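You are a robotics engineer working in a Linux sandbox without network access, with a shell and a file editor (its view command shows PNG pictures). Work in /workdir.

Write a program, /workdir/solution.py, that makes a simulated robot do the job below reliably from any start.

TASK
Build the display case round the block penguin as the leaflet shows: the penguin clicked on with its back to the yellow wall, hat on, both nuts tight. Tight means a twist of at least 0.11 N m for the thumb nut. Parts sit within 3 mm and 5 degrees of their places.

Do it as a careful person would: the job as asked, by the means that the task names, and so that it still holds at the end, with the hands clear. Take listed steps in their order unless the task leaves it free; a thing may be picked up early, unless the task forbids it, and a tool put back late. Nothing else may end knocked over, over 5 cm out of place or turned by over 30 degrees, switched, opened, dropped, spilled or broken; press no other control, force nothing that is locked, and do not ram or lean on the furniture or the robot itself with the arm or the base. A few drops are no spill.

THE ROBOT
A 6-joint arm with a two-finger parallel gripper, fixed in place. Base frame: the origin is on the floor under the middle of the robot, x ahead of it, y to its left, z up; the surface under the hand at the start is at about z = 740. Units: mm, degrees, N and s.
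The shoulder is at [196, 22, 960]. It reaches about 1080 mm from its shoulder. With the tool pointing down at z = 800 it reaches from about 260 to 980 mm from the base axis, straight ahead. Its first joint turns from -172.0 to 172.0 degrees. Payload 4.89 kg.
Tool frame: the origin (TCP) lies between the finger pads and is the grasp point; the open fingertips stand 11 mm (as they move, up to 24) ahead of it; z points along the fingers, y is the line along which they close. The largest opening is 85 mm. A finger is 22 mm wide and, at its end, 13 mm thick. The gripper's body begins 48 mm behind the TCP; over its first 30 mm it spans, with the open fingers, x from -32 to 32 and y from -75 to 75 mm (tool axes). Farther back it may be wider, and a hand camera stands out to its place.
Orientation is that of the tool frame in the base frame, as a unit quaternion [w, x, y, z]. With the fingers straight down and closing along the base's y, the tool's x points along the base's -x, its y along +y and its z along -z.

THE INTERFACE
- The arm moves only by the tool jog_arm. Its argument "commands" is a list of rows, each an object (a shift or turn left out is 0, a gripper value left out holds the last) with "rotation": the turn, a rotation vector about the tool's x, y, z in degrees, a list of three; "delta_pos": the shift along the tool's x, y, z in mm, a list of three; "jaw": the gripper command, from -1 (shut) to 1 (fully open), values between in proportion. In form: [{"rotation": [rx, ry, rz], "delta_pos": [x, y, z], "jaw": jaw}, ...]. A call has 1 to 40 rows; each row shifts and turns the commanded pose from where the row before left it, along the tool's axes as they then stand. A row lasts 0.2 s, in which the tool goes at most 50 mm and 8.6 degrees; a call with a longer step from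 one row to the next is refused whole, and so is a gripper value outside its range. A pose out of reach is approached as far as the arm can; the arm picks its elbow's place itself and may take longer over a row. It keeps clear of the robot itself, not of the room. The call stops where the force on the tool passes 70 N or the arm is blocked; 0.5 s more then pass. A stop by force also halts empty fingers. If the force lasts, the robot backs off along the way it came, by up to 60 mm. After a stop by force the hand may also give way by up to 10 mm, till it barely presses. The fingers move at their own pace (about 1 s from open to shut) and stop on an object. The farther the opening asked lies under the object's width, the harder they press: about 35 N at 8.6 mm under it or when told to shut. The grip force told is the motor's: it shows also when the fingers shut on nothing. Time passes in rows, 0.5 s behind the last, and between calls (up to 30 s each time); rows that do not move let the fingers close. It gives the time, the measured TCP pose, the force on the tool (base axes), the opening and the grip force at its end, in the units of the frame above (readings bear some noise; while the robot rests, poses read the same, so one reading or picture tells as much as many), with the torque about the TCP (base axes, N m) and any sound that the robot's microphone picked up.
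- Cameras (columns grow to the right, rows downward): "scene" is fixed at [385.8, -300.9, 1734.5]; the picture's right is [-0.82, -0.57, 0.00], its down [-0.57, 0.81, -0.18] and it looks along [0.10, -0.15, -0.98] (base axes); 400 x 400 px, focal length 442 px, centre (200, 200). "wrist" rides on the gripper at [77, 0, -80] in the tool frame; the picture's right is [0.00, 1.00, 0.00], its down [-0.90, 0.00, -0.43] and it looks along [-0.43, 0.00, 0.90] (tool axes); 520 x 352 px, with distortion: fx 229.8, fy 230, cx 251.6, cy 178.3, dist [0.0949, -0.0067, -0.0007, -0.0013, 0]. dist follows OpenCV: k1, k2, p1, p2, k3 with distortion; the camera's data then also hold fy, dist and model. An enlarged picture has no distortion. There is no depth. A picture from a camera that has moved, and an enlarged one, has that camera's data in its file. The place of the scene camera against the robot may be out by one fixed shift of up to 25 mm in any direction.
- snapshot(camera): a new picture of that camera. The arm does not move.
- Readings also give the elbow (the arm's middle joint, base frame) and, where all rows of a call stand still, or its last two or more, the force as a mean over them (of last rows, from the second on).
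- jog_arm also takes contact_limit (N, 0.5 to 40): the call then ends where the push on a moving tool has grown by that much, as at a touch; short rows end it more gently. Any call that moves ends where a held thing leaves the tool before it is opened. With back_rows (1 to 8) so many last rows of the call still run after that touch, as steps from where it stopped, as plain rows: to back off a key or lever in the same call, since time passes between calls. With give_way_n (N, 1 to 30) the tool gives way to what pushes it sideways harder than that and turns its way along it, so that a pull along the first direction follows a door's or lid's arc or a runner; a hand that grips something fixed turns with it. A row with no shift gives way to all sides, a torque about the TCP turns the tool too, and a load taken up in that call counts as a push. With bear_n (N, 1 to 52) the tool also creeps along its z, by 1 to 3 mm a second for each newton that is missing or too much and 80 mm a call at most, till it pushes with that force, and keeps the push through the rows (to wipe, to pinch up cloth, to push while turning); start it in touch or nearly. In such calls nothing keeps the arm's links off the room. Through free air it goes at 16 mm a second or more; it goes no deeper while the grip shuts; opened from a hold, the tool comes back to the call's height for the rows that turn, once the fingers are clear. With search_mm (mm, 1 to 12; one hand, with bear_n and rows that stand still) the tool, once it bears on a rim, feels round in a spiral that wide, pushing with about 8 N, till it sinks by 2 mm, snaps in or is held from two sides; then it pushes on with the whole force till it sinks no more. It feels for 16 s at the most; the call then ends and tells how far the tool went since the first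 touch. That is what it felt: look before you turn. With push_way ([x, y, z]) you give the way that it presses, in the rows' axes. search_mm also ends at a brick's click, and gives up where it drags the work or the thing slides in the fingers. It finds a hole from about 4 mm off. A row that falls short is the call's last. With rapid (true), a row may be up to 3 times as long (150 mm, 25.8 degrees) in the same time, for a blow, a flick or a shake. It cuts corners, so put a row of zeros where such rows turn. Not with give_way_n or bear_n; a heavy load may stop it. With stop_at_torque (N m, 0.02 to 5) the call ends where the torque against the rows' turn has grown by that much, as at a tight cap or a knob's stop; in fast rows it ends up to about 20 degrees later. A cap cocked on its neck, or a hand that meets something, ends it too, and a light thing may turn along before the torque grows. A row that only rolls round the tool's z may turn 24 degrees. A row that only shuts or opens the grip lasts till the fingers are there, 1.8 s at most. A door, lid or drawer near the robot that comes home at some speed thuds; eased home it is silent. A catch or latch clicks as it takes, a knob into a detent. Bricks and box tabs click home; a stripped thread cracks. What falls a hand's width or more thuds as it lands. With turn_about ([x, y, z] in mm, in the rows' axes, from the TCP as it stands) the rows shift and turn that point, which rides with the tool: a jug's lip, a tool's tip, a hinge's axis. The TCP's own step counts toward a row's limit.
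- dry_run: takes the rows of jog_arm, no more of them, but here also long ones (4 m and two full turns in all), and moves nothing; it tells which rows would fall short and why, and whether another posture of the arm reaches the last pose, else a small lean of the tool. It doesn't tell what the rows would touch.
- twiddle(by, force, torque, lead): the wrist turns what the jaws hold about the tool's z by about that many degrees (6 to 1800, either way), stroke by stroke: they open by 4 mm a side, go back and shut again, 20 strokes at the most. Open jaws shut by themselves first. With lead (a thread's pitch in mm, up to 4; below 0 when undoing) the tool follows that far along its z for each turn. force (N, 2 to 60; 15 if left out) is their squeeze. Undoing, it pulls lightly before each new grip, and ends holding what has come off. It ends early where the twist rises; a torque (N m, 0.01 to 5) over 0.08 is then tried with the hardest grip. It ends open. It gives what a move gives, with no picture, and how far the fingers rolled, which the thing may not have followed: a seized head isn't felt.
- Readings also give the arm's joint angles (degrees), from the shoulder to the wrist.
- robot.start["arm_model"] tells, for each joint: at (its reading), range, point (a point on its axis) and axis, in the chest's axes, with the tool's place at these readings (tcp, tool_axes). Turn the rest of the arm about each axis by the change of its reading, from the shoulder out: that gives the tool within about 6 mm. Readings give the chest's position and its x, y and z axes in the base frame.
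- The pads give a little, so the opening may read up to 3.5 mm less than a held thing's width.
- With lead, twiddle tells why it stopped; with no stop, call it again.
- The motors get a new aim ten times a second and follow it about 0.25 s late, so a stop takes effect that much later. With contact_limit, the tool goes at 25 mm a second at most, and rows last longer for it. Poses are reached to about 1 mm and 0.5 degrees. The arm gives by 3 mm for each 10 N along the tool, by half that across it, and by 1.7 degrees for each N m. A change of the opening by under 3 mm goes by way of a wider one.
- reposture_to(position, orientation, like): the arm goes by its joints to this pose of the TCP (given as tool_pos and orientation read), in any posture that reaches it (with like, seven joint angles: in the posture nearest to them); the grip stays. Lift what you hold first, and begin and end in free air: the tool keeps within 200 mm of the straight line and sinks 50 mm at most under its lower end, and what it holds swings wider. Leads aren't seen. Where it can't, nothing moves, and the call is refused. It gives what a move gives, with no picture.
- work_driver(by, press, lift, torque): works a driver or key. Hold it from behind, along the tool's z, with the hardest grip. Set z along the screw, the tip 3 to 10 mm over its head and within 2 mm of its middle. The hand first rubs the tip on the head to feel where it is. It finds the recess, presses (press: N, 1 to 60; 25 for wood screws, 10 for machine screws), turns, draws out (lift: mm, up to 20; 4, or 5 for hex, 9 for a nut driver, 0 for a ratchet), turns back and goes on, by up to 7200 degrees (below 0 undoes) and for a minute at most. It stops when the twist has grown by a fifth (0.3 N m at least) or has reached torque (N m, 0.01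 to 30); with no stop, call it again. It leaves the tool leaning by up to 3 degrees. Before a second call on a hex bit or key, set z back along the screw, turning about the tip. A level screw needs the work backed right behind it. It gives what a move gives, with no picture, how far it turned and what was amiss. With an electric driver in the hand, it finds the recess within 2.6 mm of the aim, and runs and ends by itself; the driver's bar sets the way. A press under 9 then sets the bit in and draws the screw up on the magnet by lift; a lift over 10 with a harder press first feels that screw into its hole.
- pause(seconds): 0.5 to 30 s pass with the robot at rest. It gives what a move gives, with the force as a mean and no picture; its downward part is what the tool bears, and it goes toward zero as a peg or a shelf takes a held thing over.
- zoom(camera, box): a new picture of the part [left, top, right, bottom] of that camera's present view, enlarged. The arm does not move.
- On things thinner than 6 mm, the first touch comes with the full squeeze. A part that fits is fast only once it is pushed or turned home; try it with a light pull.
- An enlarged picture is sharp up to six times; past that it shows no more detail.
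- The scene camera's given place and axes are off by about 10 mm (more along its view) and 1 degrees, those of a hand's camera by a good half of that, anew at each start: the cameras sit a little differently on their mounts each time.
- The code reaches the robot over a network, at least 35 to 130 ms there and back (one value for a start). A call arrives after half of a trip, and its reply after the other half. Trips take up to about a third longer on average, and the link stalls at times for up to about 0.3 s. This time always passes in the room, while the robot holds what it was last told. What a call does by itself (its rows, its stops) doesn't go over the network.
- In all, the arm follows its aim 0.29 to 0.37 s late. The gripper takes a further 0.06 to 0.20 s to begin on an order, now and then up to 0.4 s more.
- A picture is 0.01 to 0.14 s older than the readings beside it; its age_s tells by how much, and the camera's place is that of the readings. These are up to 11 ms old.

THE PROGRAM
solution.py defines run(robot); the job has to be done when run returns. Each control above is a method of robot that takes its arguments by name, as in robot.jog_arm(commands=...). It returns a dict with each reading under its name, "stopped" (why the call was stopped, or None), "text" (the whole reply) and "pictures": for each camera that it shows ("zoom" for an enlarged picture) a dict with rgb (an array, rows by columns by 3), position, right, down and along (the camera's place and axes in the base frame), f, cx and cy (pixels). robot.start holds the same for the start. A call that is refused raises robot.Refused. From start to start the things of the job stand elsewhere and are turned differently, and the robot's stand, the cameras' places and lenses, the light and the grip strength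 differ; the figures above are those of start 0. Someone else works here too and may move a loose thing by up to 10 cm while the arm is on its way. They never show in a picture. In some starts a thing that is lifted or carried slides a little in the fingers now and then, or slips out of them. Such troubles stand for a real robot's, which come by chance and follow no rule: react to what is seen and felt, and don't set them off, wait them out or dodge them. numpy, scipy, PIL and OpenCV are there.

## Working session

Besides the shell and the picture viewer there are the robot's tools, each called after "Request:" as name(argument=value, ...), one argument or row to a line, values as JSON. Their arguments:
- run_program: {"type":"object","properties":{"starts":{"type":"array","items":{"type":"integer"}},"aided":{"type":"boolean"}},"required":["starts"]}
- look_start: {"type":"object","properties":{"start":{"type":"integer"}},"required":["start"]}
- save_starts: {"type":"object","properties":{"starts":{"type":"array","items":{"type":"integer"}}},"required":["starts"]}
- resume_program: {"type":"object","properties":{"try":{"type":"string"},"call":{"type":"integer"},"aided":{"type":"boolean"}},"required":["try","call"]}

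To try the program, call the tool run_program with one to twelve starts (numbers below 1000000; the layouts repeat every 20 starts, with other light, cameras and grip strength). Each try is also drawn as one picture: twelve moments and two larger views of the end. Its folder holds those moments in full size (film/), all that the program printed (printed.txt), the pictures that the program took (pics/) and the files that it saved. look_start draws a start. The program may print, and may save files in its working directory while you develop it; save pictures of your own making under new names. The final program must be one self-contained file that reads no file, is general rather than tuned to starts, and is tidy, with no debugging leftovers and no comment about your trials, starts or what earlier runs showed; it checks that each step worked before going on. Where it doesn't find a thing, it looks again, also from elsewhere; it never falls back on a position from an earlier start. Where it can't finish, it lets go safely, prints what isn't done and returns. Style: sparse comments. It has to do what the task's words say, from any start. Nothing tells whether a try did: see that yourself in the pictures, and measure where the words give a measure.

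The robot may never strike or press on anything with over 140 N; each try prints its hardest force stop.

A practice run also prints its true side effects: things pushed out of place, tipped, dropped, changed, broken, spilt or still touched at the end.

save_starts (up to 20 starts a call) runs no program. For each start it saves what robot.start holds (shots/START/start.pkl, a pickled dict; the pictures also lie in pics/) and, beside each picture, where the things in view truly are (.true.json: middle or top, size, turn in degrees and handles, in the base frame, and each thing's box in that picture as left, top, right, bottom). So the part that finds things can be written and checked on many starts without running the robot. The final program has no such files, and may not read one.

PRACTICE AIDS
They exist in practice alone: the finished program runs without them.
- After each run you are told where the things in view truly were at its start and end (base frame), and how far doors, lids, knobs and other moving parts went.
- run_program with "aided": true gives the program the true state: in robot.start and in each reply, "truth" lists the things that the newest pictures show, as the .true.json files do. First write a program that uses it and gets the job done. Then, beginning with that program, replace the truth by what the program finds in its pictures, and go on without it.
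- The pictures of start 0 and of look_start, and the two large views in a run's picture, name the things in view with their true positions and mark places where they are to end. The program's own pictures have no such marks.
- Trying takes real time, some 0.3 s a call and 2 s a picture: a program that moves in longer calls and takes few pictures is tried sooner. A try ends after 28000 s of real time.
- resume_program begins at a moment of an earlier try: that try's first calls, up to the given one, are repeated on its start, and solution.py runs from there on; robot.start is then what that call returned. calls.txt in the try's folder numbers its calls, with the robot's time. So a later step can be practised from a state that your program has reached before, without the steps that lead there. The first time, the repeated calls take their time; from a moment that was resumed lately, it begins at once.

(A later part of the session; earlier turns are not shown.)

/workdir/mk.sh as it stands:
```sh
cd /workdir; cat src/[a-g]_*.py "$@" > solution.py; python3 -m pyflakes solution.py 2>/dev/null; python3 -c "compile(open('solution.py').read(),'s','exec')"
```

```bash
cd /workdir && sh mk.sh && awk 'length>120' solution.py | wc -l && wc solution.py && cp solution.py final_045.py && cp -r src src_045 && cat src/g_job.py
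```

```text
0
 1827 11459 92178 solution.py


# ---------------------------------------------------------------- the job

class Pinch:
    """Two opposite faces of a part, by their half length and span of height, and where to take them."""

    def __init__(self, headings, width, half, span, tips, asides=(), cost=0.0, base=np.eye(4)):
        self.headings, self.width, self.tips, self.cost, self.base = headings, width, tips, cost, base
        self.asides = [0] + [s * x for x in asides for s in (-1, 1)]
        self.face = lattice(np.linspace(-half, half, 13), np.linspace(*span, 25)).reshape(-1, 3)[:, [0, 2, 1]]


SQUARE, ROUND = range(0, 360, 90), range(0, 360, 15)
PINCHES = {
    PENGUIN: [Pinch((90, 270), 33, 16, (43, 66), (45.5, 50), [6]),
              Pinch((0, 180), 33, 16, (10, 66), (55.5, 20), [6], 4), Pinch((90, 270), 65, 8, (18, 37), [18], [], 12),
              *[Pinch((0, 180), 76, 6, (-6, 6), [-8], [], 12, shift(z=38) @ turn(x=x)) for x in (-90, 90)]],
    HAT: [Pinch(SQUARE, 33, 16, (0, 18), (3.5, 6, 9, -1), [6])],
    POST: [Pinch(SQUARE, 18, 8, (0, 100), (64, 76, 82), [4]), Pinch(SQUARE, 18, 8, (0, 100), (64, 44), [8.5], 8)],
    PANE: [Pinch((0, 180), 3, 40, (0, 99), (71, 78), [15]), Pinch((0, 180), 3, 40, (0, 99), (71, 82, 55), [30], 5)],
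    LID: [Pinch(ROUND, 26, 1, (5, 27), (8.5, 14))],
    NUT: [Pinch(ROUND, 22, 1, (4, 14), (3.3, 6), [5]),
          Pinch(range(0, 360, 45), 22, 1, (4, 14), (9.2, -7.6), [1.4, 2.6, 5], 4)]}
LEANS = [0] + [s * a for a in (8, 16, 24, 34, 45, 56, 67, 79, 90, 101, 113, 124, 135, 146) for s in (-1, 1)]
STEEPEST = 68.0
NUDGES = [(0, 0), (0, 0), (1.2, 0), (-1.2, 0), (0, 1.2), (0, -1.2)]
BRICKS, BRICK_SQUEEZE, FULL_SQUEEZE_MM = (PENGUIN, HAT), 24.0, 8.6
TWISTS, LEAD, PANE_WIDTH, POST_ACROSS = [0.17] * 4 + [0.14] * 3, 1.5, 80, 25


class Grip:
    """A pose of the hand in a part's frame, and the part's width there; a loose one does not suit its faces."""

    def __init__(self, pose, width, cost, loose=False):
        self.pose, self.width, self.cost, self.loose = pose, width, cost, loose


@functools.cache
def grips(model):
    """All grips that lay the pads well on the part, the plainest first."""
    found = []
    for pinch in PINCHES[model]:
        reach = tip_reach(pinch.width)
        for (k, z), x, lean in itertools.product(enumerate(pinch.tips), pinch.asides, LEANS):
            G = shift(x, 0, z + 6) @ turn(y=lean) @ shift(z=reach - 6) @ DOWN
            P = apply(inv(G), pinch.face)
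            covered = P[(np.abs(P[:, 0]) < 10) & (P[:, 2] < reach)]
            poses = [pinch.base @ turn(z=heading) @ G for heading in pinch.headings]
            shut = clearance(hand_model(pinch.width + 3), poses[0], [(model, np.eye(4))], 1)
            if len(covered) and np.ptp(covered, axis=0).max() > 4.5 and shut > 0.5:
                cost = pinch.cost + 0.1 * min(abs(lean), 180 - abs(lean)) + (lean != 0) + 0.9 * (x != 0) + 2.0 * k
                found += [Grip(pose, pinch.width, cost) for pose in poses]
    return sorted(found + edge_grips() * (model is PANE), key=lambda g: g.cost)


def edge_grips():
    """A pane with no room behind it is taken across its width, by a corner of each fingertip."""
    found = []
    for lean, z, side, heading in itertools.product((0, 25, 45, 58, 67, 80, 90, 105), (86, 70, 54), (-1, 1), (90, 270)):
        x = 6 * np.sin(np.radians(lean)) + 11 * abs(np.cos(np.radians(lean))) + 3
        G = shift(side * x, 0, z) @ turn(y=side * lean) @ shift(z=tip_reach(PANE_WIDTH) - 6) @ DOWN
        found.append(Grip(turn(z=heading) @ G, PANE_WIDTH, 17 + min(abs(lean - 67) / 5, 5) - z / 16))
    return found


def twins(model, T):
    """The poses that look alike: posts and panes are the same either way up, and a nut all round."""
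    if model is NUT and 45 < tilt_of(T) < 135:
        return [T @ turn(z=np.degrees(np.arctan2(T[2, 1], T[2, 0])))]
    flipped = T @ shift(z=2 * model.centre[2]) @ turn(y=180)
    return [U for U in (T, flipped) if U[2, 2] > -0.5] if model in FAINT else [T]


def overlap(model, hold, width):
    """How far the fingertips reach over a part so held."""
    return tip_reach(width) - apply(hold, model.corners)[:, 2].min()


class Choice:
    def __init__(self, merit, opening, T=None, grip=None):
        """T is the part's pose, opening the hand's round it."""
        self.merit, self.opening, self.T, self.grip = merit, opening, T, grip


class Job(Bench):
    def __init__(self, robot):
        super().__init__(robot)
        self.planned_hold = self.first_hold = self.width = None
        self.spare, self.shunned, self.unsure = [], [], False
        self.arm.grip(0)
        self.strength = self.arm.squeeze

    # ------------------------------------------------------------ planning

    def room(self, part, hand, T, width, margins, enough):
        """The best opening for the hand round the part at T, by the room that it leaves."""
        if lean_of(hand) > STEEPEST or not self.possible(hand, width):
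            return None
        others, best = self.things(part), None
        back = hand @ shift(z=-overlap(part.model, inv(hand) @ T, width) - 12)
        if not self.possible(back, min(width + margins[0], OPEN)):
            return None
        for k, opening in enumerate(min(width + m, OPEN) for m in margins):
            model, room = hand_model(opening), enough
            if best and best.merit >= enough - k:
                break
            if not self.possible(hand, opening) or clearance(model, hand, [(part.model, T)], 1) < 0.9:
                continue
            for U in [hand] + [back, raised(hand, 25), raised(back, 40)] * int(lean_of(hand) > 5):
                room = clearance(model, U, others, room)
            for link, U in self.arm.links(hand) + self.arm.links(back):
                room = clearance(link, U, others, room + 10) - 10
            if room > 0.8 and (best is None or room - k > best.merit):
                best = Choice(room - k, opening)
        return best

    def seats(self, part):
        turns = [turn(z=yaw) for yaw in range(0, 360, SYMMETRY[part.model] * (2 if part.model is NUT else 1))]
        return [self.plinth.T @ part.seat @ U for U in turns]

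    def free_spots(self, part):
        """The freest places on the board, well apart from each other, the best first."""
        spots = [self.board @ shift(*p) for p in lattice(range(-250, 251, 25), range(-100, 101, 25)).reshape(-1, 3)]
        room = np.array([clearance(part.model, T, self.things(part), 110) - gap(T, self.arm.aim) / 30 for T in spots])
        chosen = []
        for k in np.argsort(-room):
            if len(chosen) < 5 and room[k] > min(5, room.max() - 1) and all(gap(spots[k], T) > 70 for T in chosen):
                chosen.append(spots[k])
        return chosen

    def parking(self, part):
        """Free places where the part can stand upright."""
        if part.model is PANE:
            free = [T for T in self.stations(PANE) if clearance(PANE, T, self.things(part)[1:], 5) > 4]
            return [T @ turn(z=yaw) for T in free for yaw in (0, 180)]
        return [T @ turn(z=yaw) for T in self.free_spots(part) for yaw in range(0, 360, 45)]

    def better_lies(self, part):
        """Free places where the part lies as it does now, but turned so that it can be stood up from there."""
        model, parking = part.model, self.parking(part)
        flat = frame(R=self.rest(model, twins(model, part.T)[0], 1e3)[:3, :3]) @ shift(*-model.centre)
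        flat = raised(flat, -apply(flat, model.corners)[:, 2].min())
        lies = (spot @ turn(z=yaw) @ flat for spot in self.free_spots(part) for yaw in range(0, 360, 60))
        return list(itertools.islice((T for T in lies if self.best_grip(part, T, parking)), 4))

    def best_goal(self, part, hold, width, goals, on_plinth=False):
        best = None
        if hold[2, 2] > 0.1 and not on_plinth:  # taken from below, the part is laid on its side instead of upright
            side = max((turn(*s * 90 * hold[1, :3]) for s in (-1, 1)), key=lambda U: -(U @ inv(hold))[2, 2])
            side = raised(side, -apply(side, part.model.corners)[:, 2].min())
            goals = [T @ side if T[2, 2] > 0.9 else T for T in goals if T[2, 2] < 0.9 or part.T[2, 2] < -0.6]
        for goal in goals:
            hand = goal @ inv(hold)
            if on_plinth and part.model is NUT and (lean_of(hand) > 4 or abs(hold[0, 3]) > 2):
                continue
            choice = self.room(part, hand, goal, width, (11, 7), 4)
            if choice:
                above = raised(hand, part.entry + 4)
                others = self.blockers(above, self.plinth, part) + [(part.model, above @ hold)]
                seen = on_plinth and self.sight(above, choice.opening, self.case(), self.plinth.T, others)
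                roll = abs(self.arm.roll(hand)) / (60 if part.model is NUT and on_plinth else 200)
                merit = choice.merit + min(seen / 150, 1) - roll
                if best is None or merit > best.merit:
                    best = Choice(merit, choice.opening, goal)
        return best

    def shuns(self, hand):
        return any(gap(hand, U) < 8 and np.abs(np.diag(inv(U) @ hand)).min() > 0.97 for U in self.shunned)

    def best_grip(self, part, pose, goals, on_plinth=False):
        """The best grip that takes the part from that pose to one of the goals."""
        best = None
        for grip, T in itertools.product(grips(part.model), twins(part.model, pose)):
            if best and 13 - grip.cost < best.merit + 0.4:
                break
            hand = T @ grip.pose
            if on_plinth and lean_of(grip.pose) > STEEPEST or self.shuns(hand):
                continue
            take = self.room(part, hand, T, grip.width, (18, 12, 7), 8)
            if take and (best is None or take.merit + 5 - grip.cost > best.merit + 0.4):
                put = self.best_goal(part, inv(grip.pose), grip.width, goals, on_plinth)
                if put and (best is None or take.merit + put.merit - grip.cost > best.merit):
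                    best = Choice(take.merit + put.merit - grip.cost, take.opening, T, grip)
        return best

    def loose_grip(self, part):
        """A pinch from any side that has room; the squeeze will turn the part to suit the pads."""
        middle, found = level_pivot(part.model, part.T), []
        for lean, way, heading in itertools.product((0, 15, 30, 45), range(0, 360, 45), ROUND):
            G = middle @ turn(z=way) @ turn(y=lean) @ turn(z=heading) @ DOWN
            across = apply(inv(G), part.model.corners)[:, 1]
            width = int(np.ptp(across)) + 1
            if width < OPEN - 7 and (lean or not way):
                found += [Grip(G @ shift(x, across.min() + width / 2, depth - tip_reach(width)), width,
                               width + lean / 5 + abs(x) / 2 - depth, True)
                          for x in (0, -7, 7) for depth in (7, 2, -2.5, -6) if depth > 2.5 - part.model.half.min()]
        for grip in sorted(found, key=lambda g: g.cost):
            hand = part.T @ grip.pose
            take = not self.shuns(hand) and self.room(part, hand, part.T, grip.width, (12, 7), 4)
            if take:
                return Choice(take.merit, take.opening, part.T, grip)

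    def plan(self, part):
        """A grip that leads to the part's seat, or else to a place where it can be taken anew."""
        self.spare, best = [], self.best_grip(part, part.T, self.seats(part), True)
        for places in (self.parking, self.better_lies):
            if best is None:
                self.spare = places(part)
                best = self.best_grip(part, part.T, self.spare)
        return best

    # ------------------------------------------------------------ taking a part

    def pick(self, part, choice):
        arm, model, G, width = self.arm, part.model, choice.grip.pose, choice.grip.width
        part.T = choice.T
        self.shunned.append(part.T @ G)  # unless it works
        self.travel(part.T @ G @ shift(z=-overlap(model, inv(G), width) - 12), choice.opening)
        view = self.camera.shoot(apply(part.T, model.corners))
        fit = fit_edges(model, part.T, [view], [1, 1, 0, 0, 0, 0.7], 3, level_pivot(model, part.T),
                        self.blockers(view.hand, part))
        if fit.good(0.3 if model is HAT else 0.4, 15):
            part.T = fit.T
        elif part.doubted is None or distance(model, part.doubted, part.T) > 3:
            part.doubted = part.T  # if it is found here again, this view of it is merely poor
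            self.shunned.pop()
            raise Failed(f'the {part.name} is not seen where it was')
        if not arm.move(part.T @ G, step=4, settle=2, contact_limit=6) and gap(arm.at, part.T @ G) > 2:
            raise Failed(f'the hand met something beside the {part.name}')
        if width == PANE_WIDTH:
            arm.move(shift(*-8 * np.sign(G[1, 3]) * part.T[:3, 1]) @ arm.aim, step=1, contact_limit=3)
        before = inv(arm.at) @ part.T
        if choice.grip.loose:
            width = self.close_gently(width)
        else:
            arm.grip(width - FULL_SQUEEZE_MM * BRICK_SQUEEZE / self.strength if model in BRICKS else 0)
        if width == PANE_WIDTH:
            before = inv(arm.at) @ part.T
        self.held, self.width, self.planned_hold = part, width, inv(G)
        self.hold = shift(*(before - inv(G))[:3, 3] * [1, 0, 1]) @ inv(G)
        if not self.holding():
            self.held = None
            arm.grip(choice.opening)
            raise Failed(f'the fingers missed the {part.name}')
        view = self.camera.shoot(apply(part.T, model.corners))
        fit = self.fit_hold(view, view.hand @ self.hold, [0.8, 0.3, 0.1, 0.2, 0.15, 2 if model is LID else 0.5], 2.5)
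        self.first_hold = self.hold = inv(view.hand) @ fit.T if fit.good(0.5, 15) else self.hold
        way = part.T[:3, 2] if tilt_of(part.T) < 5 and part.T[2, 2] > 0 else np.array([0, 0, 1])
        if not arm.move(shift(*way * 28) @ arm.aim, step=4, contact_limit=15):
            if self.holding():
                self.release(choice.opening)
            raise Failed(f'the {part.name} would not lift')
        self.shunned.clear()

    def close_gently(self, width):
        """Closes the fingers by steps till they squeeze, and gives the width that they found."""
        for opening in np.arange(width, -4, -3.2):
            self.arm.grip(opening)
            if self.arm.squeeze > 13:
                break
        return round(self.arm.opening)

    def holding(self):
        return max(self.width - 3, 1.2) < self.arm.opening < self.width + 3 and self.arm.squeeze > 6

    def fit_hold(self, view, T, sigma, reach):
        pivot = inv(T) @ view.hand @ shift(z=8)
        return fit_edges(self.held.model, T, [view], sigma, reach, pivot, self.blockers(view.hand, self.held), None)

    def check_hold(self, view, doubt=False):
        """Finds whether the part has slid or swung in the fingers; a swing takes more to believe."""
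        model, first, last = self.held.model, view.hand @ self.first_hold, view.hand @ self.hold
        across = 0.12 + max(tilt_of(self.first_hold), lean_of(view.hand)) / 25
        starts = [last] + [raised(first, -d) for d in np.arange(4, overlap(model, self.first_hold, self.width), 7)]
        best = self.fit_hold(view, last, [0.1, 0.3, 0.3, 0.1, 0.1, 0.3], 1.5)
        for swing, gain in [(0.1, 1.1)] + [(3, 1.08 if doubt else 1.35)] * (model is not NUT):
            if best.share ** 2 * gain < 1:
                fit = max((self.fit_hold(view, T, [across, 0.3, 3, 0.2, swing, 0.5], 6) for T in starts), key=Fit.merit)
                best = fit if fit.merit() > gain * best.merit() else best
        if best.good(0.4, 12):
            self.hold = inv(view.hand) @ best.T
        return best

    # ------------------------------------------------------------ fitting a part

    def observe(self, doubt=False):
        """Takes a picture and brings the held part's and the plinth's poses up to date."""
        part = self.held
        if not self.holding():
            raise Failed(f'the {part.name} slipped out')
        held = [apply(self.arm.at @ self.hold @ shift(z=z), part.model.corners) for z in (0, -12)]
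        view = self.camera.shoot(np.vstack([*held, apply(self.plinth.T, PLINTH.corners)]))
        self.check_hold(view, doubt)
        self.track_plinth([view])

    def offset(self, place):
        """The held part's pose in the frame of its place on the plinth."""
        return inv(self.plinth.T @ place) @ self.arm.aim @ self.hold

    def height(self, place):
        return (inv(self.plinth.T @ place) @ self.arm.at @ self.hold)[2, 3]

    def line_up(self, place, height, doubt):
        """Brings the held part's lower end over its place."""
        for _ in range(3):
            self.arm.move(raised(self.plinth.T @ place, height) @ inv(self.hold), step=3, settle=3, contact_limit=5)
            self.observe(doubt)
            miss = self.offset(place)
            if np.hypot(*miss[:2, 3]) < 0.7 and abs(miss[2, 3] - height) < 3 and np.linalg.norm(rotvec(miss)) < 1.2:
                return

    def sink(self, place, height, limit):
        """Lowers the held part to that height over its place; False if it met something first."""
        depth = self.offset(place)[2, 3] - height
        return self.arm.move(raised(self.arm.aim, -depth), step=4 if depth > 30 else 1.2, contact_limit=limit)

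    def click_home(self, place):
        for limit in (12, 20, 28):
            if 'snap' not in self.arm.heard:
                self.sink(place, -2 - limit / 3, limit)
        if 'snap' in self.arm.heard:
            return True
        self.observe()
        return self.height(place) < 1

    def slide_home(self, part, place):
        """Slides a post or pane down; its foot is leant outward, to pass the edge of the case's floor."""
        if not self.sink(place, FLOOR - BASE + 6, 8) and not self.sink(place, FLOOR - BASE + 6, 14):
            return False
        top = self.plinth.T @ shift(*part.seat[:2, 3], POST_TOP)
        upright = self.plinth.T @ place @ inv(self.hold)

        def lean(angle, height):
            outward = turn(*angle * np.cross(unit(part.seat[:3, 3] * [1, 1, 0]), [0, 0, 1]))
            self.arm.move(top @ outward @ inv(top) @ raised(upright, height), step=2, settle=3, contact_limit=10)

        for angle in (0.4, 1.0, 1.8):
            lean(angle, FLOOR - BASE + 4)
            self.sink(place, -20, 4)
            if self.height(place) < 2:
                if part.model is PANE:  # back against that edge, it turns the posts square
                    lean(-1.2, self.height(place) + 0.7)
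                break
        return True

    def enter(self, part, place):
        """Feels the part into its place and presses it home; False if it stands on a rim."""
        for limit in (8, 16) if part.model in BRICKS else (4, 8):
            self.sink(place, part.entry - 7.5, limit)
            if self.height(place) < part.entry - 3.5:
                break
        else:
            return False
        if part.model in BRICKS:
            return self.click_home(place)
        if part.model is not LID:
            return part.model is NUT or self.slide_home(part, place)
        for limit in (8, 14):
            self.sink(place, -5, limit)
            if self.height(place) < 2.5:
                break
        return self.height(place) < 6

    def insert(self, part, goal):
        arm, place = self.arm, inv(self.plinth.T) @ goal
        self.travel(raised(goal, part.entry + 28 + 70 * (part.model is PENGUIN)) @ inv(self.hold))
        self.observe()
        for attempt, nudge in enumerate(NUDGES):
            self.line_up(place @ shift(*nudge), part.entry + 4, attempt > 0)
            if self.enter(part, place @ shift(*nudge)):
                return True
            free = arm.move(raised(arm.aim, part.entry + 4 - self.offset(place)[2, 3]), step=3, contact_limit=8)
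            if part.model is NUT and not free and self.holding():  # the thread has caught it
                return True
        return False

    def release(self, opening):
        arm, part = self.arm, self.held
        if arm.force[2] > 4:
            arm.move(raised(arm.aim, arm.force[2] / 4), step=3)
        part.T, self.held = arm.aim @ self.hold, None
        arm.grip(opening)
        arm.move(arm.aim @ shift(z=-overlap(part.model, self.hold, self.width) - 12), step=5, contact_limit=6)

    def set_down(self, part):
        arm = self.arm
        places = self.spare or self.parking(part)
        put = (self.best_goal(part, self.hold, self.width, places)
               or self.best_goal(part, self.planned_hold, self.width, places))
        if put is None:
            return self.lay_down(part)
        self.travel(raised(put.T, 50) @ inv(self.hold))
        for nudge in (0, 0, 1.3, -1.3, 2.6, -2.6, 4, -4):
            view = self.camera.shoot(np.vstack([apply(T, part.model.corners) for T in (arm.at @ self.hold, put.T)]))
            self.check_hold(view, True)
            goal = put.T @ shift(y=nudge) @ inv(self.hold)
            arm.move(raised(goal, 25), step=4, settle=2, contact_limit=5)
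            arm.move(raised(goal, -4), step=1.5, contact_limit=3)
            if not self.holding():
                raise Failed(f'the {part.name} slipped out')
            if part.model is not PANE or tilt_of(put.T) > 20 or gap(arm.at, goal) < 10:
                self.release(put.opening)
                part.T, part.fallen = put.T, bool(put.T[2, 2] < 0.94)
                return
            arm.move(raised(arm.aim, 6), step=3)
        raise Failed(f'the {part.name} would not go into the rack')

    def lay_down(self, part):
        """Puts the part on the freest place of the board, just as it is held."""
        arm = self.arm
        middle = apply(arm.aim @ self.hold, part.model.centre)
        over = self.aloft(shift(*self.free_spots(part)[0][:3, 3] - middle) @ arm.aim)
        self.travel(over)
        arm.move(raised(over, -ALOFT - 40), step=4, contact_limit=4)
        self.release(self.width + 12)
        part.lose()

    def round_nut(self, part, roll):
        """The hand's pose with its fingertips a little above the lid, round the nut's rod."""
        tcp = apply(self.plinth.T @ part.seat, [0, 0, 5.5 + tip_reach(22)])
        return self.arm.unrolled(tcp, DOWN[:3, 2]) @ turn(z=roll)

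    def tighten(self, part):
        arm = self.arm
        for twist in TWISTS:  # less is asked at last, in case the fingers slip
            arm.read(self.robot.twiddle(by=1200, force=15, torque=twist, lead=LEAD))
            arm.aim, self.held, part.T = arm.at.copy(), None, self.plinth.T @ part.seat
            tight = 'rose to the torque' in (arm.stopped or '')
            if tight or 'nothing' in (arm.stopped or ''):
                break
            arm.move(self.round_nut(part, arm.roll(arm.aim)), step=2, settle=2, contact_limit=5)
        arm.move(raised(arm.aim, 25), step=5, contact_limit=6)
        if not tight:
            part.fallen = True
            raise Failed(f'the {part.name} did not get tight')

    def seen_at_seat(self, part):
        """The part's seat, and the edge fit of what is seen there."""
        points = np.vstack([apply(p.T, p.model.corners) for p in (part, self.plinth)])
        views = self.close_views(part.model, part.T, points, 6, part)
        self.track_plinth(views)
        seat = min(self.seats(part), key=lambda T: np.linalg.norm(rotvec(inv(T) @ part.T)))
        for leeway in (2, 0.3):  # a fit that sinks into the case is repeated at the seat's height
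            fit = fit_edges(part.model, seat, views, [0.7, 0.7, leeway, 0.7, 0.7, 2], 4,
                            others=self.blockers(None, part), ground='board' if part.model is NUT else None)
            if (inv(seat) @ fit.T)[2, 3] > -1.5:
                break
        return seat, fit

    def inspect(self, part):
        """Whether the part is seen to sit in its place."""
        seat, fit = self.seen_at_seat(part)
        askew = np.linalg.norm(rotvec(inv(seat) @ fit.T))
        part.placed = bool(fit.good(0.4, 15) and gap(seat, fit.T) < 2.5 and askew < 4.5)
        if part.placed:
            part.T = seat
        return part.placed

    def square(self, post):
        """Whether the post stands square; if the panes have turned it, it is taken by two edges and turned back."""
        arm, (seat, fit) = self.arm, self.seen_at_seat(post)
        askew = yaw_of(inv(seat) @ fit.T)
        if abs(askew) < 2.2 or not fit.good(0.5):
            return fit.good(0.5)
        outward = yaw_of(self.plinth.T) + np.degrees(np.arctan2(post.seat[1, 3], post.seat[0, 3]))
        top = shift(*apply(fit.T, [0, 0, 90 + tip_reach(POST_ACROSS)])) @ turn(z=outward)
        G = min((shift(x=5) @ turn(z=yaw) @ DOWN for yaw in (0, 180)), key=lambda U: abs(arm.roll(top @ U)))
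        start = top @ turn(z=askew) @ G
        self.travel(raised(start, 25), POST_ACROSS + 9)
        if arm.move(start, step=3, settle=2, contact_limit=4):
            arm.grip(POST_ACROSS - 4)
            arm.move(top @ G, settle=3, contact_limit=10)
            arm.grip(POST_ACROSS + 9)
        arm.move(raised(arm.aim, 25), step=5, contact_limit=6)
        return False

    def recover(self, part):
        arm = self.arm
        if self.held and not self.holding():  # it has fallen somewhere back along the way
            at = apply(arm.at @ self.hold, part.model.centre)
            back = (apply(part.T, part.model.centre) - at) * [1, 1, 0]
            self.held, self.unsure = None, True
            part.lose(at + back * min(1, 50 / (np.linalg.norm(back) + 1)))
        if self.aloft(arm.aim)[2, 3] > arm.aim[2, 3] + 1:
            arm.move(raised(arm.aim, 40) if self.held else arm.aim @ shift(z=-40), step=4, contact_limit=10)

    def attempt(self, part):
        """One try to bring the part to its seat; True if it is then seen there."""
        if not self.held:
            self.locate(part)
            miss = (inv(self.plinth.T @ part.seat) @ part.T)[:3, 3]
            if part.model is NUT and np.hypot(*miss[:2]) < 3 and abs(miss[2]) < 10:
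                self.travel(self.round_nut(part, 0), 34)
                self.tighten(part)
                return self.inspect(part)
            if np.linalg.norm(miss) < 2.5 and self.inspect(part):
                return True
            wary, self.unsure = self.unsure or bool(self.shunned), False
            if wary:
                self.look_round(part)
            choice = self.plan(part) or wary and self.loose_grip(part)
            if not choice:
                self.shunned.clear()
                part.fallen = self.unsure = True
                self.swap(part)
                raise Failed(f'the {part.name} cannot be grasped')
            self.pick(part, choice)
            if choice.grip.loose:
                self.lay_down(part)
                return False
        put = self.best_goal(part, self.hold, self.width, self.seats(part), True)
        if put is None or not self.insert(part, put.T):
            self.set_down(part)
            part.fallen |= put is not None  # it may have been held some other way up
            return False
        if part.model is NUT:
            self.tighten(part)
        else:
            self.release(put.opening)
        return self.inspect(part)

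    def persist(self, step, part, tries):
        """Repeats a step till it works, and recovers from what goes wrong in it."""
        moved = False
        for _ in range(tries):
            try:
                if moved:
                    self.locate(self.plinth)
                moved = False
                if step(part):
                    return True
            except Stuck:
                raise
            except Exception as trouble:
                print(f'{part.name}: {trouble}')
                moved |= isinstance(trouble, Moved)
                self.recover(part)
        return False

    def assemble(self, part):
        for post in [p for p in self.parts if p.model is POST and part is self.lid]:
            if not self.persist(self.square, post, 5):
                print(f'The {post.name} may not stand square.')
        if not self.persist(self.attempt, part, 12):
            raise Stuck(f'the {part.name} could not be fitted')

    def let_go(self):
        """Lays down what is held and lifts the hand clear."""
        with contextlib.suppress(Failed, self.robot.Refused):
            if self.held and self.holding():
                self.lay_down(self.held)
            self.held = None
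            self.arm.move(self.aloft(self.arm.aim, 40), step=10, contact_limit=10)


def run(robot):
    job = Job(robot)
    try:
        job.take_stock()
        for part in job.parts:
            job.assemble(part)
        print('The case is built.')
    except Exception as trouble:
        print(f'Stopped: {trouble}. Not done:', ', '.join(p.name for p in job.parts if not p.placed))
    if job.board is not None:
        job.let_go()
```

Request:
run_program(
  starts=[81,82,83,84,85,86,87,88,89,90],
)

```text
start 81: the program ran to its end; ended at 1187 s after 419 calls; force stops 0; side effects: none; picture: runs/045_start81/film.png
truly, at the start (base frame, mm): case plinth middle [467.0, -387.0, 815.0], turned -56.0 degrees; corner post middle [345.0, -496.0, 798.0], turned -139.0 degrees; corner post middle [292.0, -542.0, 798.0], turned -139.0 degrees; acrylic pane middle [634.0, -234.0, 797.0], turned -139.0 degrees; acrylic pane middle [670.0, -275.0, 797.0], turned -139.0 degrees; acrylic pane middle [706.0, -317.0, 797.0], turned -139.0 degrees; case lid middle [390.0, -664.0, 761.0], turned 116.0 degrees; block penguin middle [627.0, -518.0, 786.0], turned -21.0 degrees; red bobble hat middle [586.0, -636.0, 757.0], turned 130.0 degrees; thumb nut middle [438.0, -519.0, 755.0], turned 51.0 degrees; thumb nut middle [732.0, -491.0, 755.0], turned -18.0 degrees
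truly, at the end (base frame, mm): case plinth middle [468.0, -386.0, 815.0], turned -56.0 degrees; corner post middle [404.0, -374.0, 818.0], turned -56.0 degrees; corner post middle [456.0, -450.0, 818.0], turned -57.0 degrees; acrylic pane middle [430.0, -412.0, 817.0], turned 124.0 degrees; acrylic pane middle [442.0, -348.0, 817.0], turned 34.0 degrees; case lid middle [468.0, -386.0, 881.0], turned 34.0 degrees; block penguin middle [464.0, -389.0, 811.0], turned -56.0 degrees; thumb nut middle [456.0, -450.0, 880.0], turned -103.0 degrees; thumb nut middle [404.0, -374.0, 880.0], turned -112.0 degrees; case work board middle [554.0, -447.0, 754.0], turned -139.0 degrees; case leaflet middle [777.0, -671.0, 873.0], turned -138.0 degrees
left nut: stopped in row 1: the held thing left the tool; the commanded pose is now the measured one
The case is built.

start 82: the program ran to its end; ended at 1131 s after 415 calls; force stops 0; side effects: none; picture: runs/045_start82/film.png
truly, at the start (base frame, mm): case plinth middle [500.0, -394.0, 815.0], turned -135.0 degrees; corner post middle [334.0, -497.0, 798.0], turned -135.0 degrees; corner post middle [285.0, -547.0, 798.0], turned -135.0 degrees; acrylic pane middle [603.0, -214.0, 797.0], turned -135.0 degrees; acrylic pane middle [642.0, -253.0, 797.0], turned -135.0 degrees; acrylic pane middle [681.0, -292.0, 797.0], turned -135.0 degrees; case lid middle [429.0, -683.0, 761.0], turned -173.0 degrees; block penguin middle [622.0, -554.0, 786.0], turned 116.0 degrees; red bobble hat middle [558.0, -477.0, 760.0], turned 30.0 degrees; thumb nut middle [498.0, -530.0, 755.0], turned 16.0 degrees; thumb nut middle [725.0, -233.0, 755.0], turned -129.0 degrees; case work board middle [539.0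, -433.0, 754.0], turned -135.0 degrees; case leaflet middle [695.0, -749.0, 873.0], turned -130.0 degrees
truly, at the end (base frame, mm): case plinth middle [500.0, -393.0, 815.0], turned -135.0 degrees; corner post middle [501.0, -328.0, 818.0], turned -46.0 degrees; corner post middle [435.0, -393.0, 818.0], turned -45.0 degrees; acrylic pane middle [468.0, -360.0, 817.0], turned -135.0 degrees; acrylic pane middle [533.0, -361.0, 817.0], turned 135.0 degrees; case lid middle [500.0, -393.0, 881.0], turned 45.0 degrees; block penguin middle [497.0, -390.0, 811.0], turned -136.0 degrees; thumb nut middle [500.0, -328.0, 880.0], turned -104.0 degrees; thumb nut middle [435.0, -392.0, 880.0], turned 89.0 degrees; case work board middle [539.0, -433.0, 754.0], turned -135.0 degrees
The case is built.

start 83: the program ran to its end; ended at 1438 s after 531 calls; force stops 0; side effects: none; picture: runs/045_start83/film.png
truly, at the start (base frame, mm): case plinth middle [637.0, -474.0, 815.0], turned 93.0 degrees; corner post middle [365.0, -496.0, 798.0], turned -135.0 degrees; corner post middle [315.0, -546.0, 798.0], turned -135.0 degrees; acrylic pane middle [636.0, -216.0, 797.0], turned -135.0 degrees; acrylic pane middle [675.0, -256.0, 797.0], turned -135.0 degrees; acrylic pane middle [714.0, -295.0, 797.0], turned -135.0 degrees; case lid middle [427.0, -658.0, 761.0], turned 147.0 degrees; block penguin middle [540.0, -577.0, 786.0], turned 126.0 degrees; red bobble hat middle [452.0, -448.0, 760.0], turned -132.0 degrees; thumb nut middle [500.0, -302.0, 755.0], turned -59.0 degrees; thumb nut middle [424.0, -396.0, 755.0], turned 48.0 degrees; folded yellow t-shirt middle [188.0, -760.0, 771.0], turned -134.0 degrees; folded yellow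 t-shirt middle [197.0, -764.0, 750.0], turned -136.0 degrees
truly, at the end (base frame, mm): case plinth middle [637.0, -473.0, 815.0], turned 93.0 degrees; corner post middle [685.0, -517.0, 818.0], turned -87.0 degrees; corner post middle [681.0, -425.0, 818.0], turned -87.0 degrees; acrylic pane middle [683.0, -470.0, 817.0], turned -87.0 degrees; acrylic pane middle [635.0, -427.0, 817.0], turned 3.0 degrees; case lid middle [637.0, -474.0, 881.0], turned 3.0 degrees; block penguin middle [641.0, -473.0, 811.0], turned 93.0 degrees; thumb nut middle [681.0, -425.0, 880.0], turned -149.0 degrees; thumb nut middle [685.0, -517.0, 880.0], turned -57.0 degrees; case work board middle [570.0, -434.0, 754.0], turned -135.0 degrees; case leaflet middle [781.0, -632.0, 873.0], turned -138.0 degrees
right pane: stopped in row 7: the held thing left the tool; the commanded pose is now the measured one
right pane: stopped in row 12: the held thing left the tool; the commanded pose is now the measured one
right pane: stopped in row 9: the held thing left the tool; the commanded pose is now the measured one
The case is built.

start 84: the program ran to its end; ended at 1156 s after 401 calls; force stops 0; side effects: none; picture: runs/045_start84/film.png
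truly, at the start (base frame, mm): case plinth middle [477.0, -371.0, 815.0], turned -69.0 degrees; corner post middle [284.0, -515.0, 798.0], turned -135.0 degrees; corner post middle [235.0, -564.0, 798.0], turned -135.0 degrees; acrylic pane middle [555.0, -234.0, 797.0], turned -135.0 degrees; acrylic pane middle [594.0, -273.0, 797.0], turned -135.0 degrees; acrylic pane middle [633.0, -312.0, 797.0], turned -135.0 degrees; case lid middle [453.0, -619.0, 761.0], turned 32.0 degrees; block penguin middle [352.0, -490.0, 786.0], turned -67.0 degrees; red bobble hat middle [709.0, -317.0, 760.0], turned -135.0 degrees; thumb nut middle [594.0, -474.0, 755.0], turned -137.0 degrees; thumb nut middle [710.0, -438.0, 755.0], turned -4.0 degrees
truly, at the end (base frame, mm): case plinth middle [477.0, -371.0, 815.0], turned -69.0 degrees; case lid middle [477.0, -370.0, 881.0], turned -69.0 degrees; thumb nut middle [450.0, -430.0, 880.0], turned 66.0 degrees; thumb nut middle [417.0, -344.0, 880.0], turned -23.0 degrees; case work board middle [490.0, -452.0, 754.0], turned -135.0 degrees; case leaflet middle [657.0, -687.0, 873.0], turned -138.0 degrees
penguin: the penguin is not seen where it was
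The case is built.

start 85: the program ran to its end; ended at 1192 s after 436 calls; force stops 0; side effects: none; picture: runs/045_start85/film.png
truly, at the start (base frame, mm): case plinth middle [410.0, -269.0, 815.0], turned 107.0 degrees; corner post middle [276.0, -348.0, 798.0], turned -136.0 degrees; corner post middle [225.0, -396.0, 798.0], turned -136.0 degrees; acrylic pane middle [552.0, -73.0, 797.0], turned -136.0 degrees; acrylic pane middle [590.0, -113.0, 797.0], turned -136.0 degrees; acrylic pane middle [628.0, -153.0, 797.0], turned -136.0 degrees; case lid middle [372.0, -528.0, 761.0], turned 83.0 degrees; block penguin middle [488.0, -434.0, 786.0], turned 69.0 degrees; red bobble hat middle [592.0, -289.0, 760.0], turned -42.0 degrees; thumb nut middle [678.0, -252.0, 755.0], turned 56.0 degrees; thumb nut middle [466.0, -136.0, 755.0], turned 157.0 degrees; folded yellow t-shirt middle [117.0, -618.0, 771.0], turned -134.0 degrees; folded yellow t-shirt middle [127.0, -623.0, 750.0], turned -136.0 degrees; crumpled yellow t-shirt middle [319.0, -796.0, 773.0]
truly, at the end (base frame, mm): case plinth middle [411.0, -268.0, 815.0], turned 108.0 degrees; corner post middle [469.0, -298.0, 818.0], turned -73.0 degrees; corner post middle [440.0, -210.0, 818.0], turned -72.0 degrees; acrylic pane middle [454.0, -253.0, 817.0], turned -72.0 degrees; acrylic pane middle [397.0, -224.0, 817.0], turned 18.0 degrees; acrylic pane middle [425.0, -311.0, 817.0], turned 18.0 degrees; case lid middle [411.0, -267.0, 881.0], turned -72.0 degrees; thumb nut middle [469.0, -297.0, 880.0], turned -68.0 degrees; thumb nut middle [440.0, -210.0, 880.0], turned -37.0 degrees; case work board middle [482.0, -289.0, 754.0], turned -136.0 degrees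; case leaflet middle [694.0, -486.0, 873.0], turned -134.0 degrees
left nut: the left nut is not seen where it was
The case is built.

start 86: the program ran to its end; ended at 1301 s after 469 calls; force stops 0; side effects: none; picture: runs/045_start86/film.png
truly, at the start (base frame, mm): case plinth middle [570.0, -435.0, 815.0], turned -143.0 degrees; corner post middle [354.0, -562.0, 798.0], turned -137.0 degrees; corner post middle [303.0, -609.0, 798.0], turned -137.0 degrees; acrylic pane middle [635.0, -291.0, 797.0], turned -137.0 degrees; acrylic pane middle [672.0, -332.0, 797.0], turned -137.0 degrees; acrylic pane middle [710.0, -372.0, 797.0], turned -137.0 degrees; case lid middle [493.0, -689.0, 761.0], turned 57.0 degrees; block penguin middle [269.0, -658.0, 782.0], turned -49.0 degrees; red bobble hat middle [428.0, -407.0, 758.0], turned 7.0 degrees; thumb nut middle [753.0, -409.0, 755.0], turned -50.0 degrees; thumb nut middle [597.0, -599.0, 755.0], turned -85.0 degrees
truly, at the end (base frame, mm): case plinth middle [570.0, -435.0, 815.0], turned -143.0 degrees; corner post middle [579.0, -371.0, 818.0], turned -53.0 degrees; corner post middle [505.0, -426.0, 818.0], turned -53.0 degrees; acrylic pane middle [542.0, -398.0, 817.0], turned 37.0 degrees; case lid middle [569.0, -435.0, 881.0], turned -143.0 degrees; thumb nut middle [579.0, -370.0, 880.0], turned -135.0 degrees; thumb nut middle [505.0, -426.0, 880.0], turned 64.0 degrees; case work board middle [562.0, -507.0, 754.0], turned -137.0 degrees; case leaflet middle [743.0, -759.0, 873.0], turned -134.0 degrees
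right nut: the right nut is not seen where it was
The case is built.

start 87: the program ran to its end; ended at 1336 s after 499 calls; force stops 0; side effects: none; picture: runs/045_start87/film.png
truly, at the start (base frame, mm): case plinth middle [422.0, -308.0, 815.0], turned -124.0 degrees; corner post middle [240.0, -399.0, 798.0], turned -137.0 degrees; corner post middle [189.0, -446.0, 798.0], turned -137.0 degrees; acrylic pane middle [519.0, -126.0, 797.0], turned -137.0 degrees; acrylic pane middle [556.0, -167.0, 797.0], turned -137.0 degrees; acrylic pane middle [594.0, -207.0, 797.0], turned -137.0 degrees; case lid middle [365.0, -513.0, 761.0], turned -138.0 degrees; block penguin middle [224.0, -535.0, 786.0], turned 30.0 degrees; red bobble hat middle [604.0, -103.0, 760.0], turned 159.0 degrees; thumb nut middle [684.0, -251.0, 755.0], turned -84.0 degrees; thumb nut middle [548.0, -363.0, 755.0], turned 18.0 degrees; black two-by-four brick middle [848.0, 112.0, 746.0], turned -133.0 degrees
truly, at the end (base frame, mm): case plinth middle [421.0, -308.0, 815.0], turned -124.0 degrees; case lid middle [422.0, -308.0, 881.0], turned 56.0 degrees; thumb nut middle [409.0, -245.0, 880.0], turned 172.0 degrees; thumb nut middle [358.0, -321.0, 880.0], turned 149.0 degrees; case work board middle [447.0, -343.0, 754.0], turned -137.0 degrees; case leaflet middle [643.0, -587.0, 873.0], turned -129.0 degrees
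left nut: stopped in row 8: the held thing left the tool; the commanded pose is now the measured one
The case is built.

start 88: the program ran to its end; ended at 1100 s after 387 calls; force stops 0; side effects: none; picture: runs/045_start88/film.png
truly, at the start (base frame, mm): case plinth middle [434.0, -372.0, 815.0], turned -30.0 degrees; corner post middle [284.0, -489.0, 798.0], turned -138.0 degrees; corner post middle [232.0, -537.0, 798.0], turned -138.0 degrees; acrylic pane middle [566.0, -220.0, 797.0], turned -138.0 degrees; acrylic pane middle [603.0, -261.0, 797.0], turned -138.0 degrees; acrylic pane middle [640.0, -301.0, 797.0], turned -138.0 degrees; case lid middle [285.0, -615.0, 761.0], turned 47.0 degrees; block penguin middle [379.0, -687.0, 786.0], turned 149.0 degrees; red bobble hat middle [709.0, -301.0, 760.0], turned -30.0 degrees; thumb nut middle [484.0, -566.0, 755.0], turned 136.0 degrees; thumb nut middle [627.0, -392.0, 755.0], turned -130.0 degrees; case work board middle [492.0, -435.0, 754.0], turned -138.0 degrees
truly, at the end (base frame, mm): case plinth middle [435.0, -372.0, 815.0], turned -30.0 degrees; corner post middle [452.0, -435.0, 818.0], turned -30.0 degrees; acrylic pane middle [474.0, -395.0, 817.0], turned -120.0 degrees; case lid middle [435.0, -372.0, 881.0], turned -30.0 degrees; thumb nut middle [452.0, -435.0, 880.0], turned 14.0 degrees; thumb nut middle [372.0, -390.0, 880.0], turned 128.0 degrees; case work board middle [492.0, -435.0, 754.0], turned -138.0 degrees; case leaflet middle [622.0, -738.0, 873.0], turned -137.0 degrees
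The case is built.

start 89: the program ran to its end; ended at 1102 s after 395 calls; force stops 0; side effects: none; picture: runs/045_start89/film.png
truly, at the start (base frame, mm): case plinth middle [413.0, -454.0, 815.0], turned -48.0 degrees; corner post middle [309.0, -546.0, 798.0], turned -134.0 degrees; corner post middle [261.0, -596.0, 798.0], turned -134.0 degrees; acrylic pane middle [576.0, -261.0, 797.0], turned -134.0 degrees; acrylic pane middle [615.0, -299.0, 797.0], turned -134.0 degrees; acrylic pane middle [655.0, -338.0, 797.0], turned -134.0 degrees; case lid middle [460.0, -687.0, 761.0], turned -49.0 degrees; block penguin middle [413.0, -794.0, 786.0], turned -70.0 degrees; red bobble hat middle [695.0, -405.0, 760.0], turned -132.0 degrees; thumb nut middle [668.0, -212.0, 755.0], turned -90.0 degrees; thumb nut middle [512.0, -277.0, 755.0], turned -124.0 degrees; black two-by-four brick middle [874.0, 63.0, 746.0], turned -135.0 degrees; black two-by-four brick middle [918.0, -29.0, 746.0], turned -133.0 degrees; black two-by-four brick middle [911.0, 28.0, 746.0], turned 43.0 degrees
truly, at the end (base frame, mm): case plinth middle [413.0, -454.0, 815.0], turned -48.0 degrees; case lid middle [413.0, -453.0, 881.0], turned -138.0 degrees; thumb nut middle [348.0, -450.0, 880.0], turned 15.0 degrees; thumb nut middle [409.0, -519.0, 880.0], turned 129.0 degrees; case work board middle [514.0, -480.0, 754.0], turned -134.0 degrees; case leaflet middle [715.0, -704.0, 873.0], turned -134.0 degrees
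The case is built.

start 90: the program ran to its end; ended at 1149 s after 413 calls; force stops 0; side effects: none; picture: runs/045_start90/film.png
truly, at the start (base frame, mm): case plinth middle [481.0, -509.0, 815.0], turned -135.0 degrees; corner post middle [315.0, -612.0, 798.0], turned -135.0 degrees; corner post middle [265.0, -661.0, 798.0], turned -135.0 degrees; acrylic pane middle [584.0, -330.0, 797.0], turned -135.0 degrees; acrylic pane middle [623.0, -369.0, 797.0], turned -135.0 degrees; acrylic pane middle [662.0, -408.0, 797.0], turned -135.0 degrees; case lid middle [383.0, -728.0, 761.0], turned -175.0 degrees; block penguin middle [535.0, -638.0, 786.0], turned -121.0 degrees; red bobble hat middle [742.0, -483.0, 760.0], turned -57.0 degrees; thumb nut middle [354.0, -531.0, 755.0], turned 19.0 degrees; thumb nut middle [629.0, -491.0, 755.0], turned -95.0 degrees
truly, at the end (base frame, mm): case plinth middle [481.0, -509.0, 815.0], turned -135.0 degrees; case lid middle [480.0, -509.0, 881.0], turned -45.0 degrees; thumb nut middle [481.0, -444.0, 880.0], turned 56.0 degrees; thumb nut middle [416.0, -509.0, 880.0], turned 109.0 degrees; case work board middle [520.0, -548.0, 754.0], turned -135.0 degrees; case leaflet middle [801.0, -715.0, 873.0], turned -135.0 degrees
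penguin: the penguin is not seen where it was
The case is built.
```

```bash
cd /workdir && export OMP_NUM_THREADS=1 && python3 mont.py 045 && cat mont.py && ls runs/045_start81 && ls runs/045_start81/film
```

```text
import sys,glob,cv2,numpy as np
tiles=[]
for d in sorted(sum([glob.glob(f'runs/{r}*') for r in sys.argv[1:]],[])):
    fs=sorted(glob.glob(d+'/pics/*_zoom.png'),key=lambda f:int(f.split('/')[-1].split('_')[0]))
    def red(f):
        im=cv2.imread(f).astype(float);b,g,r=im[...,0],im[...,1],im[...,2]
        return ((r>2.0*g)&(r>2.0*b)&(r>60)).mean()
    k=max(i for i,f in enumerate(fs) if red(f)>0.006)
    row=[]
    for f in (fs[k],fs[-1]):
        im=cv2.resize(cv2.imread(f),(390,264),interpolation=cv2.INTER_AREA)
        cv2.putText(im,d.split('_')[-1]+' '+f.split('/')[-1][:3],(4,16),0,0.55,(0,255,255),2);row.append(im)
    tiles.append(np.hstack(row))
if len(tiles)%2: tiles.append(0*tiles[0])
cv2.imwrite('v/m.png',np.vstack([np.hstack(tiles[i:i+2]) for i in range(0,len(tiles),2)]))
calls.txt
film
film.png
pics
printed.txt
solution.py
00_0s.png
01_46s.png
02_92s.png
03_140s.png
04_203s.png
05_286s.png
06_360s.png
07_499s.png
08_689s.png
09_942s.png
10_1061s.png
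11_1187s.png
```

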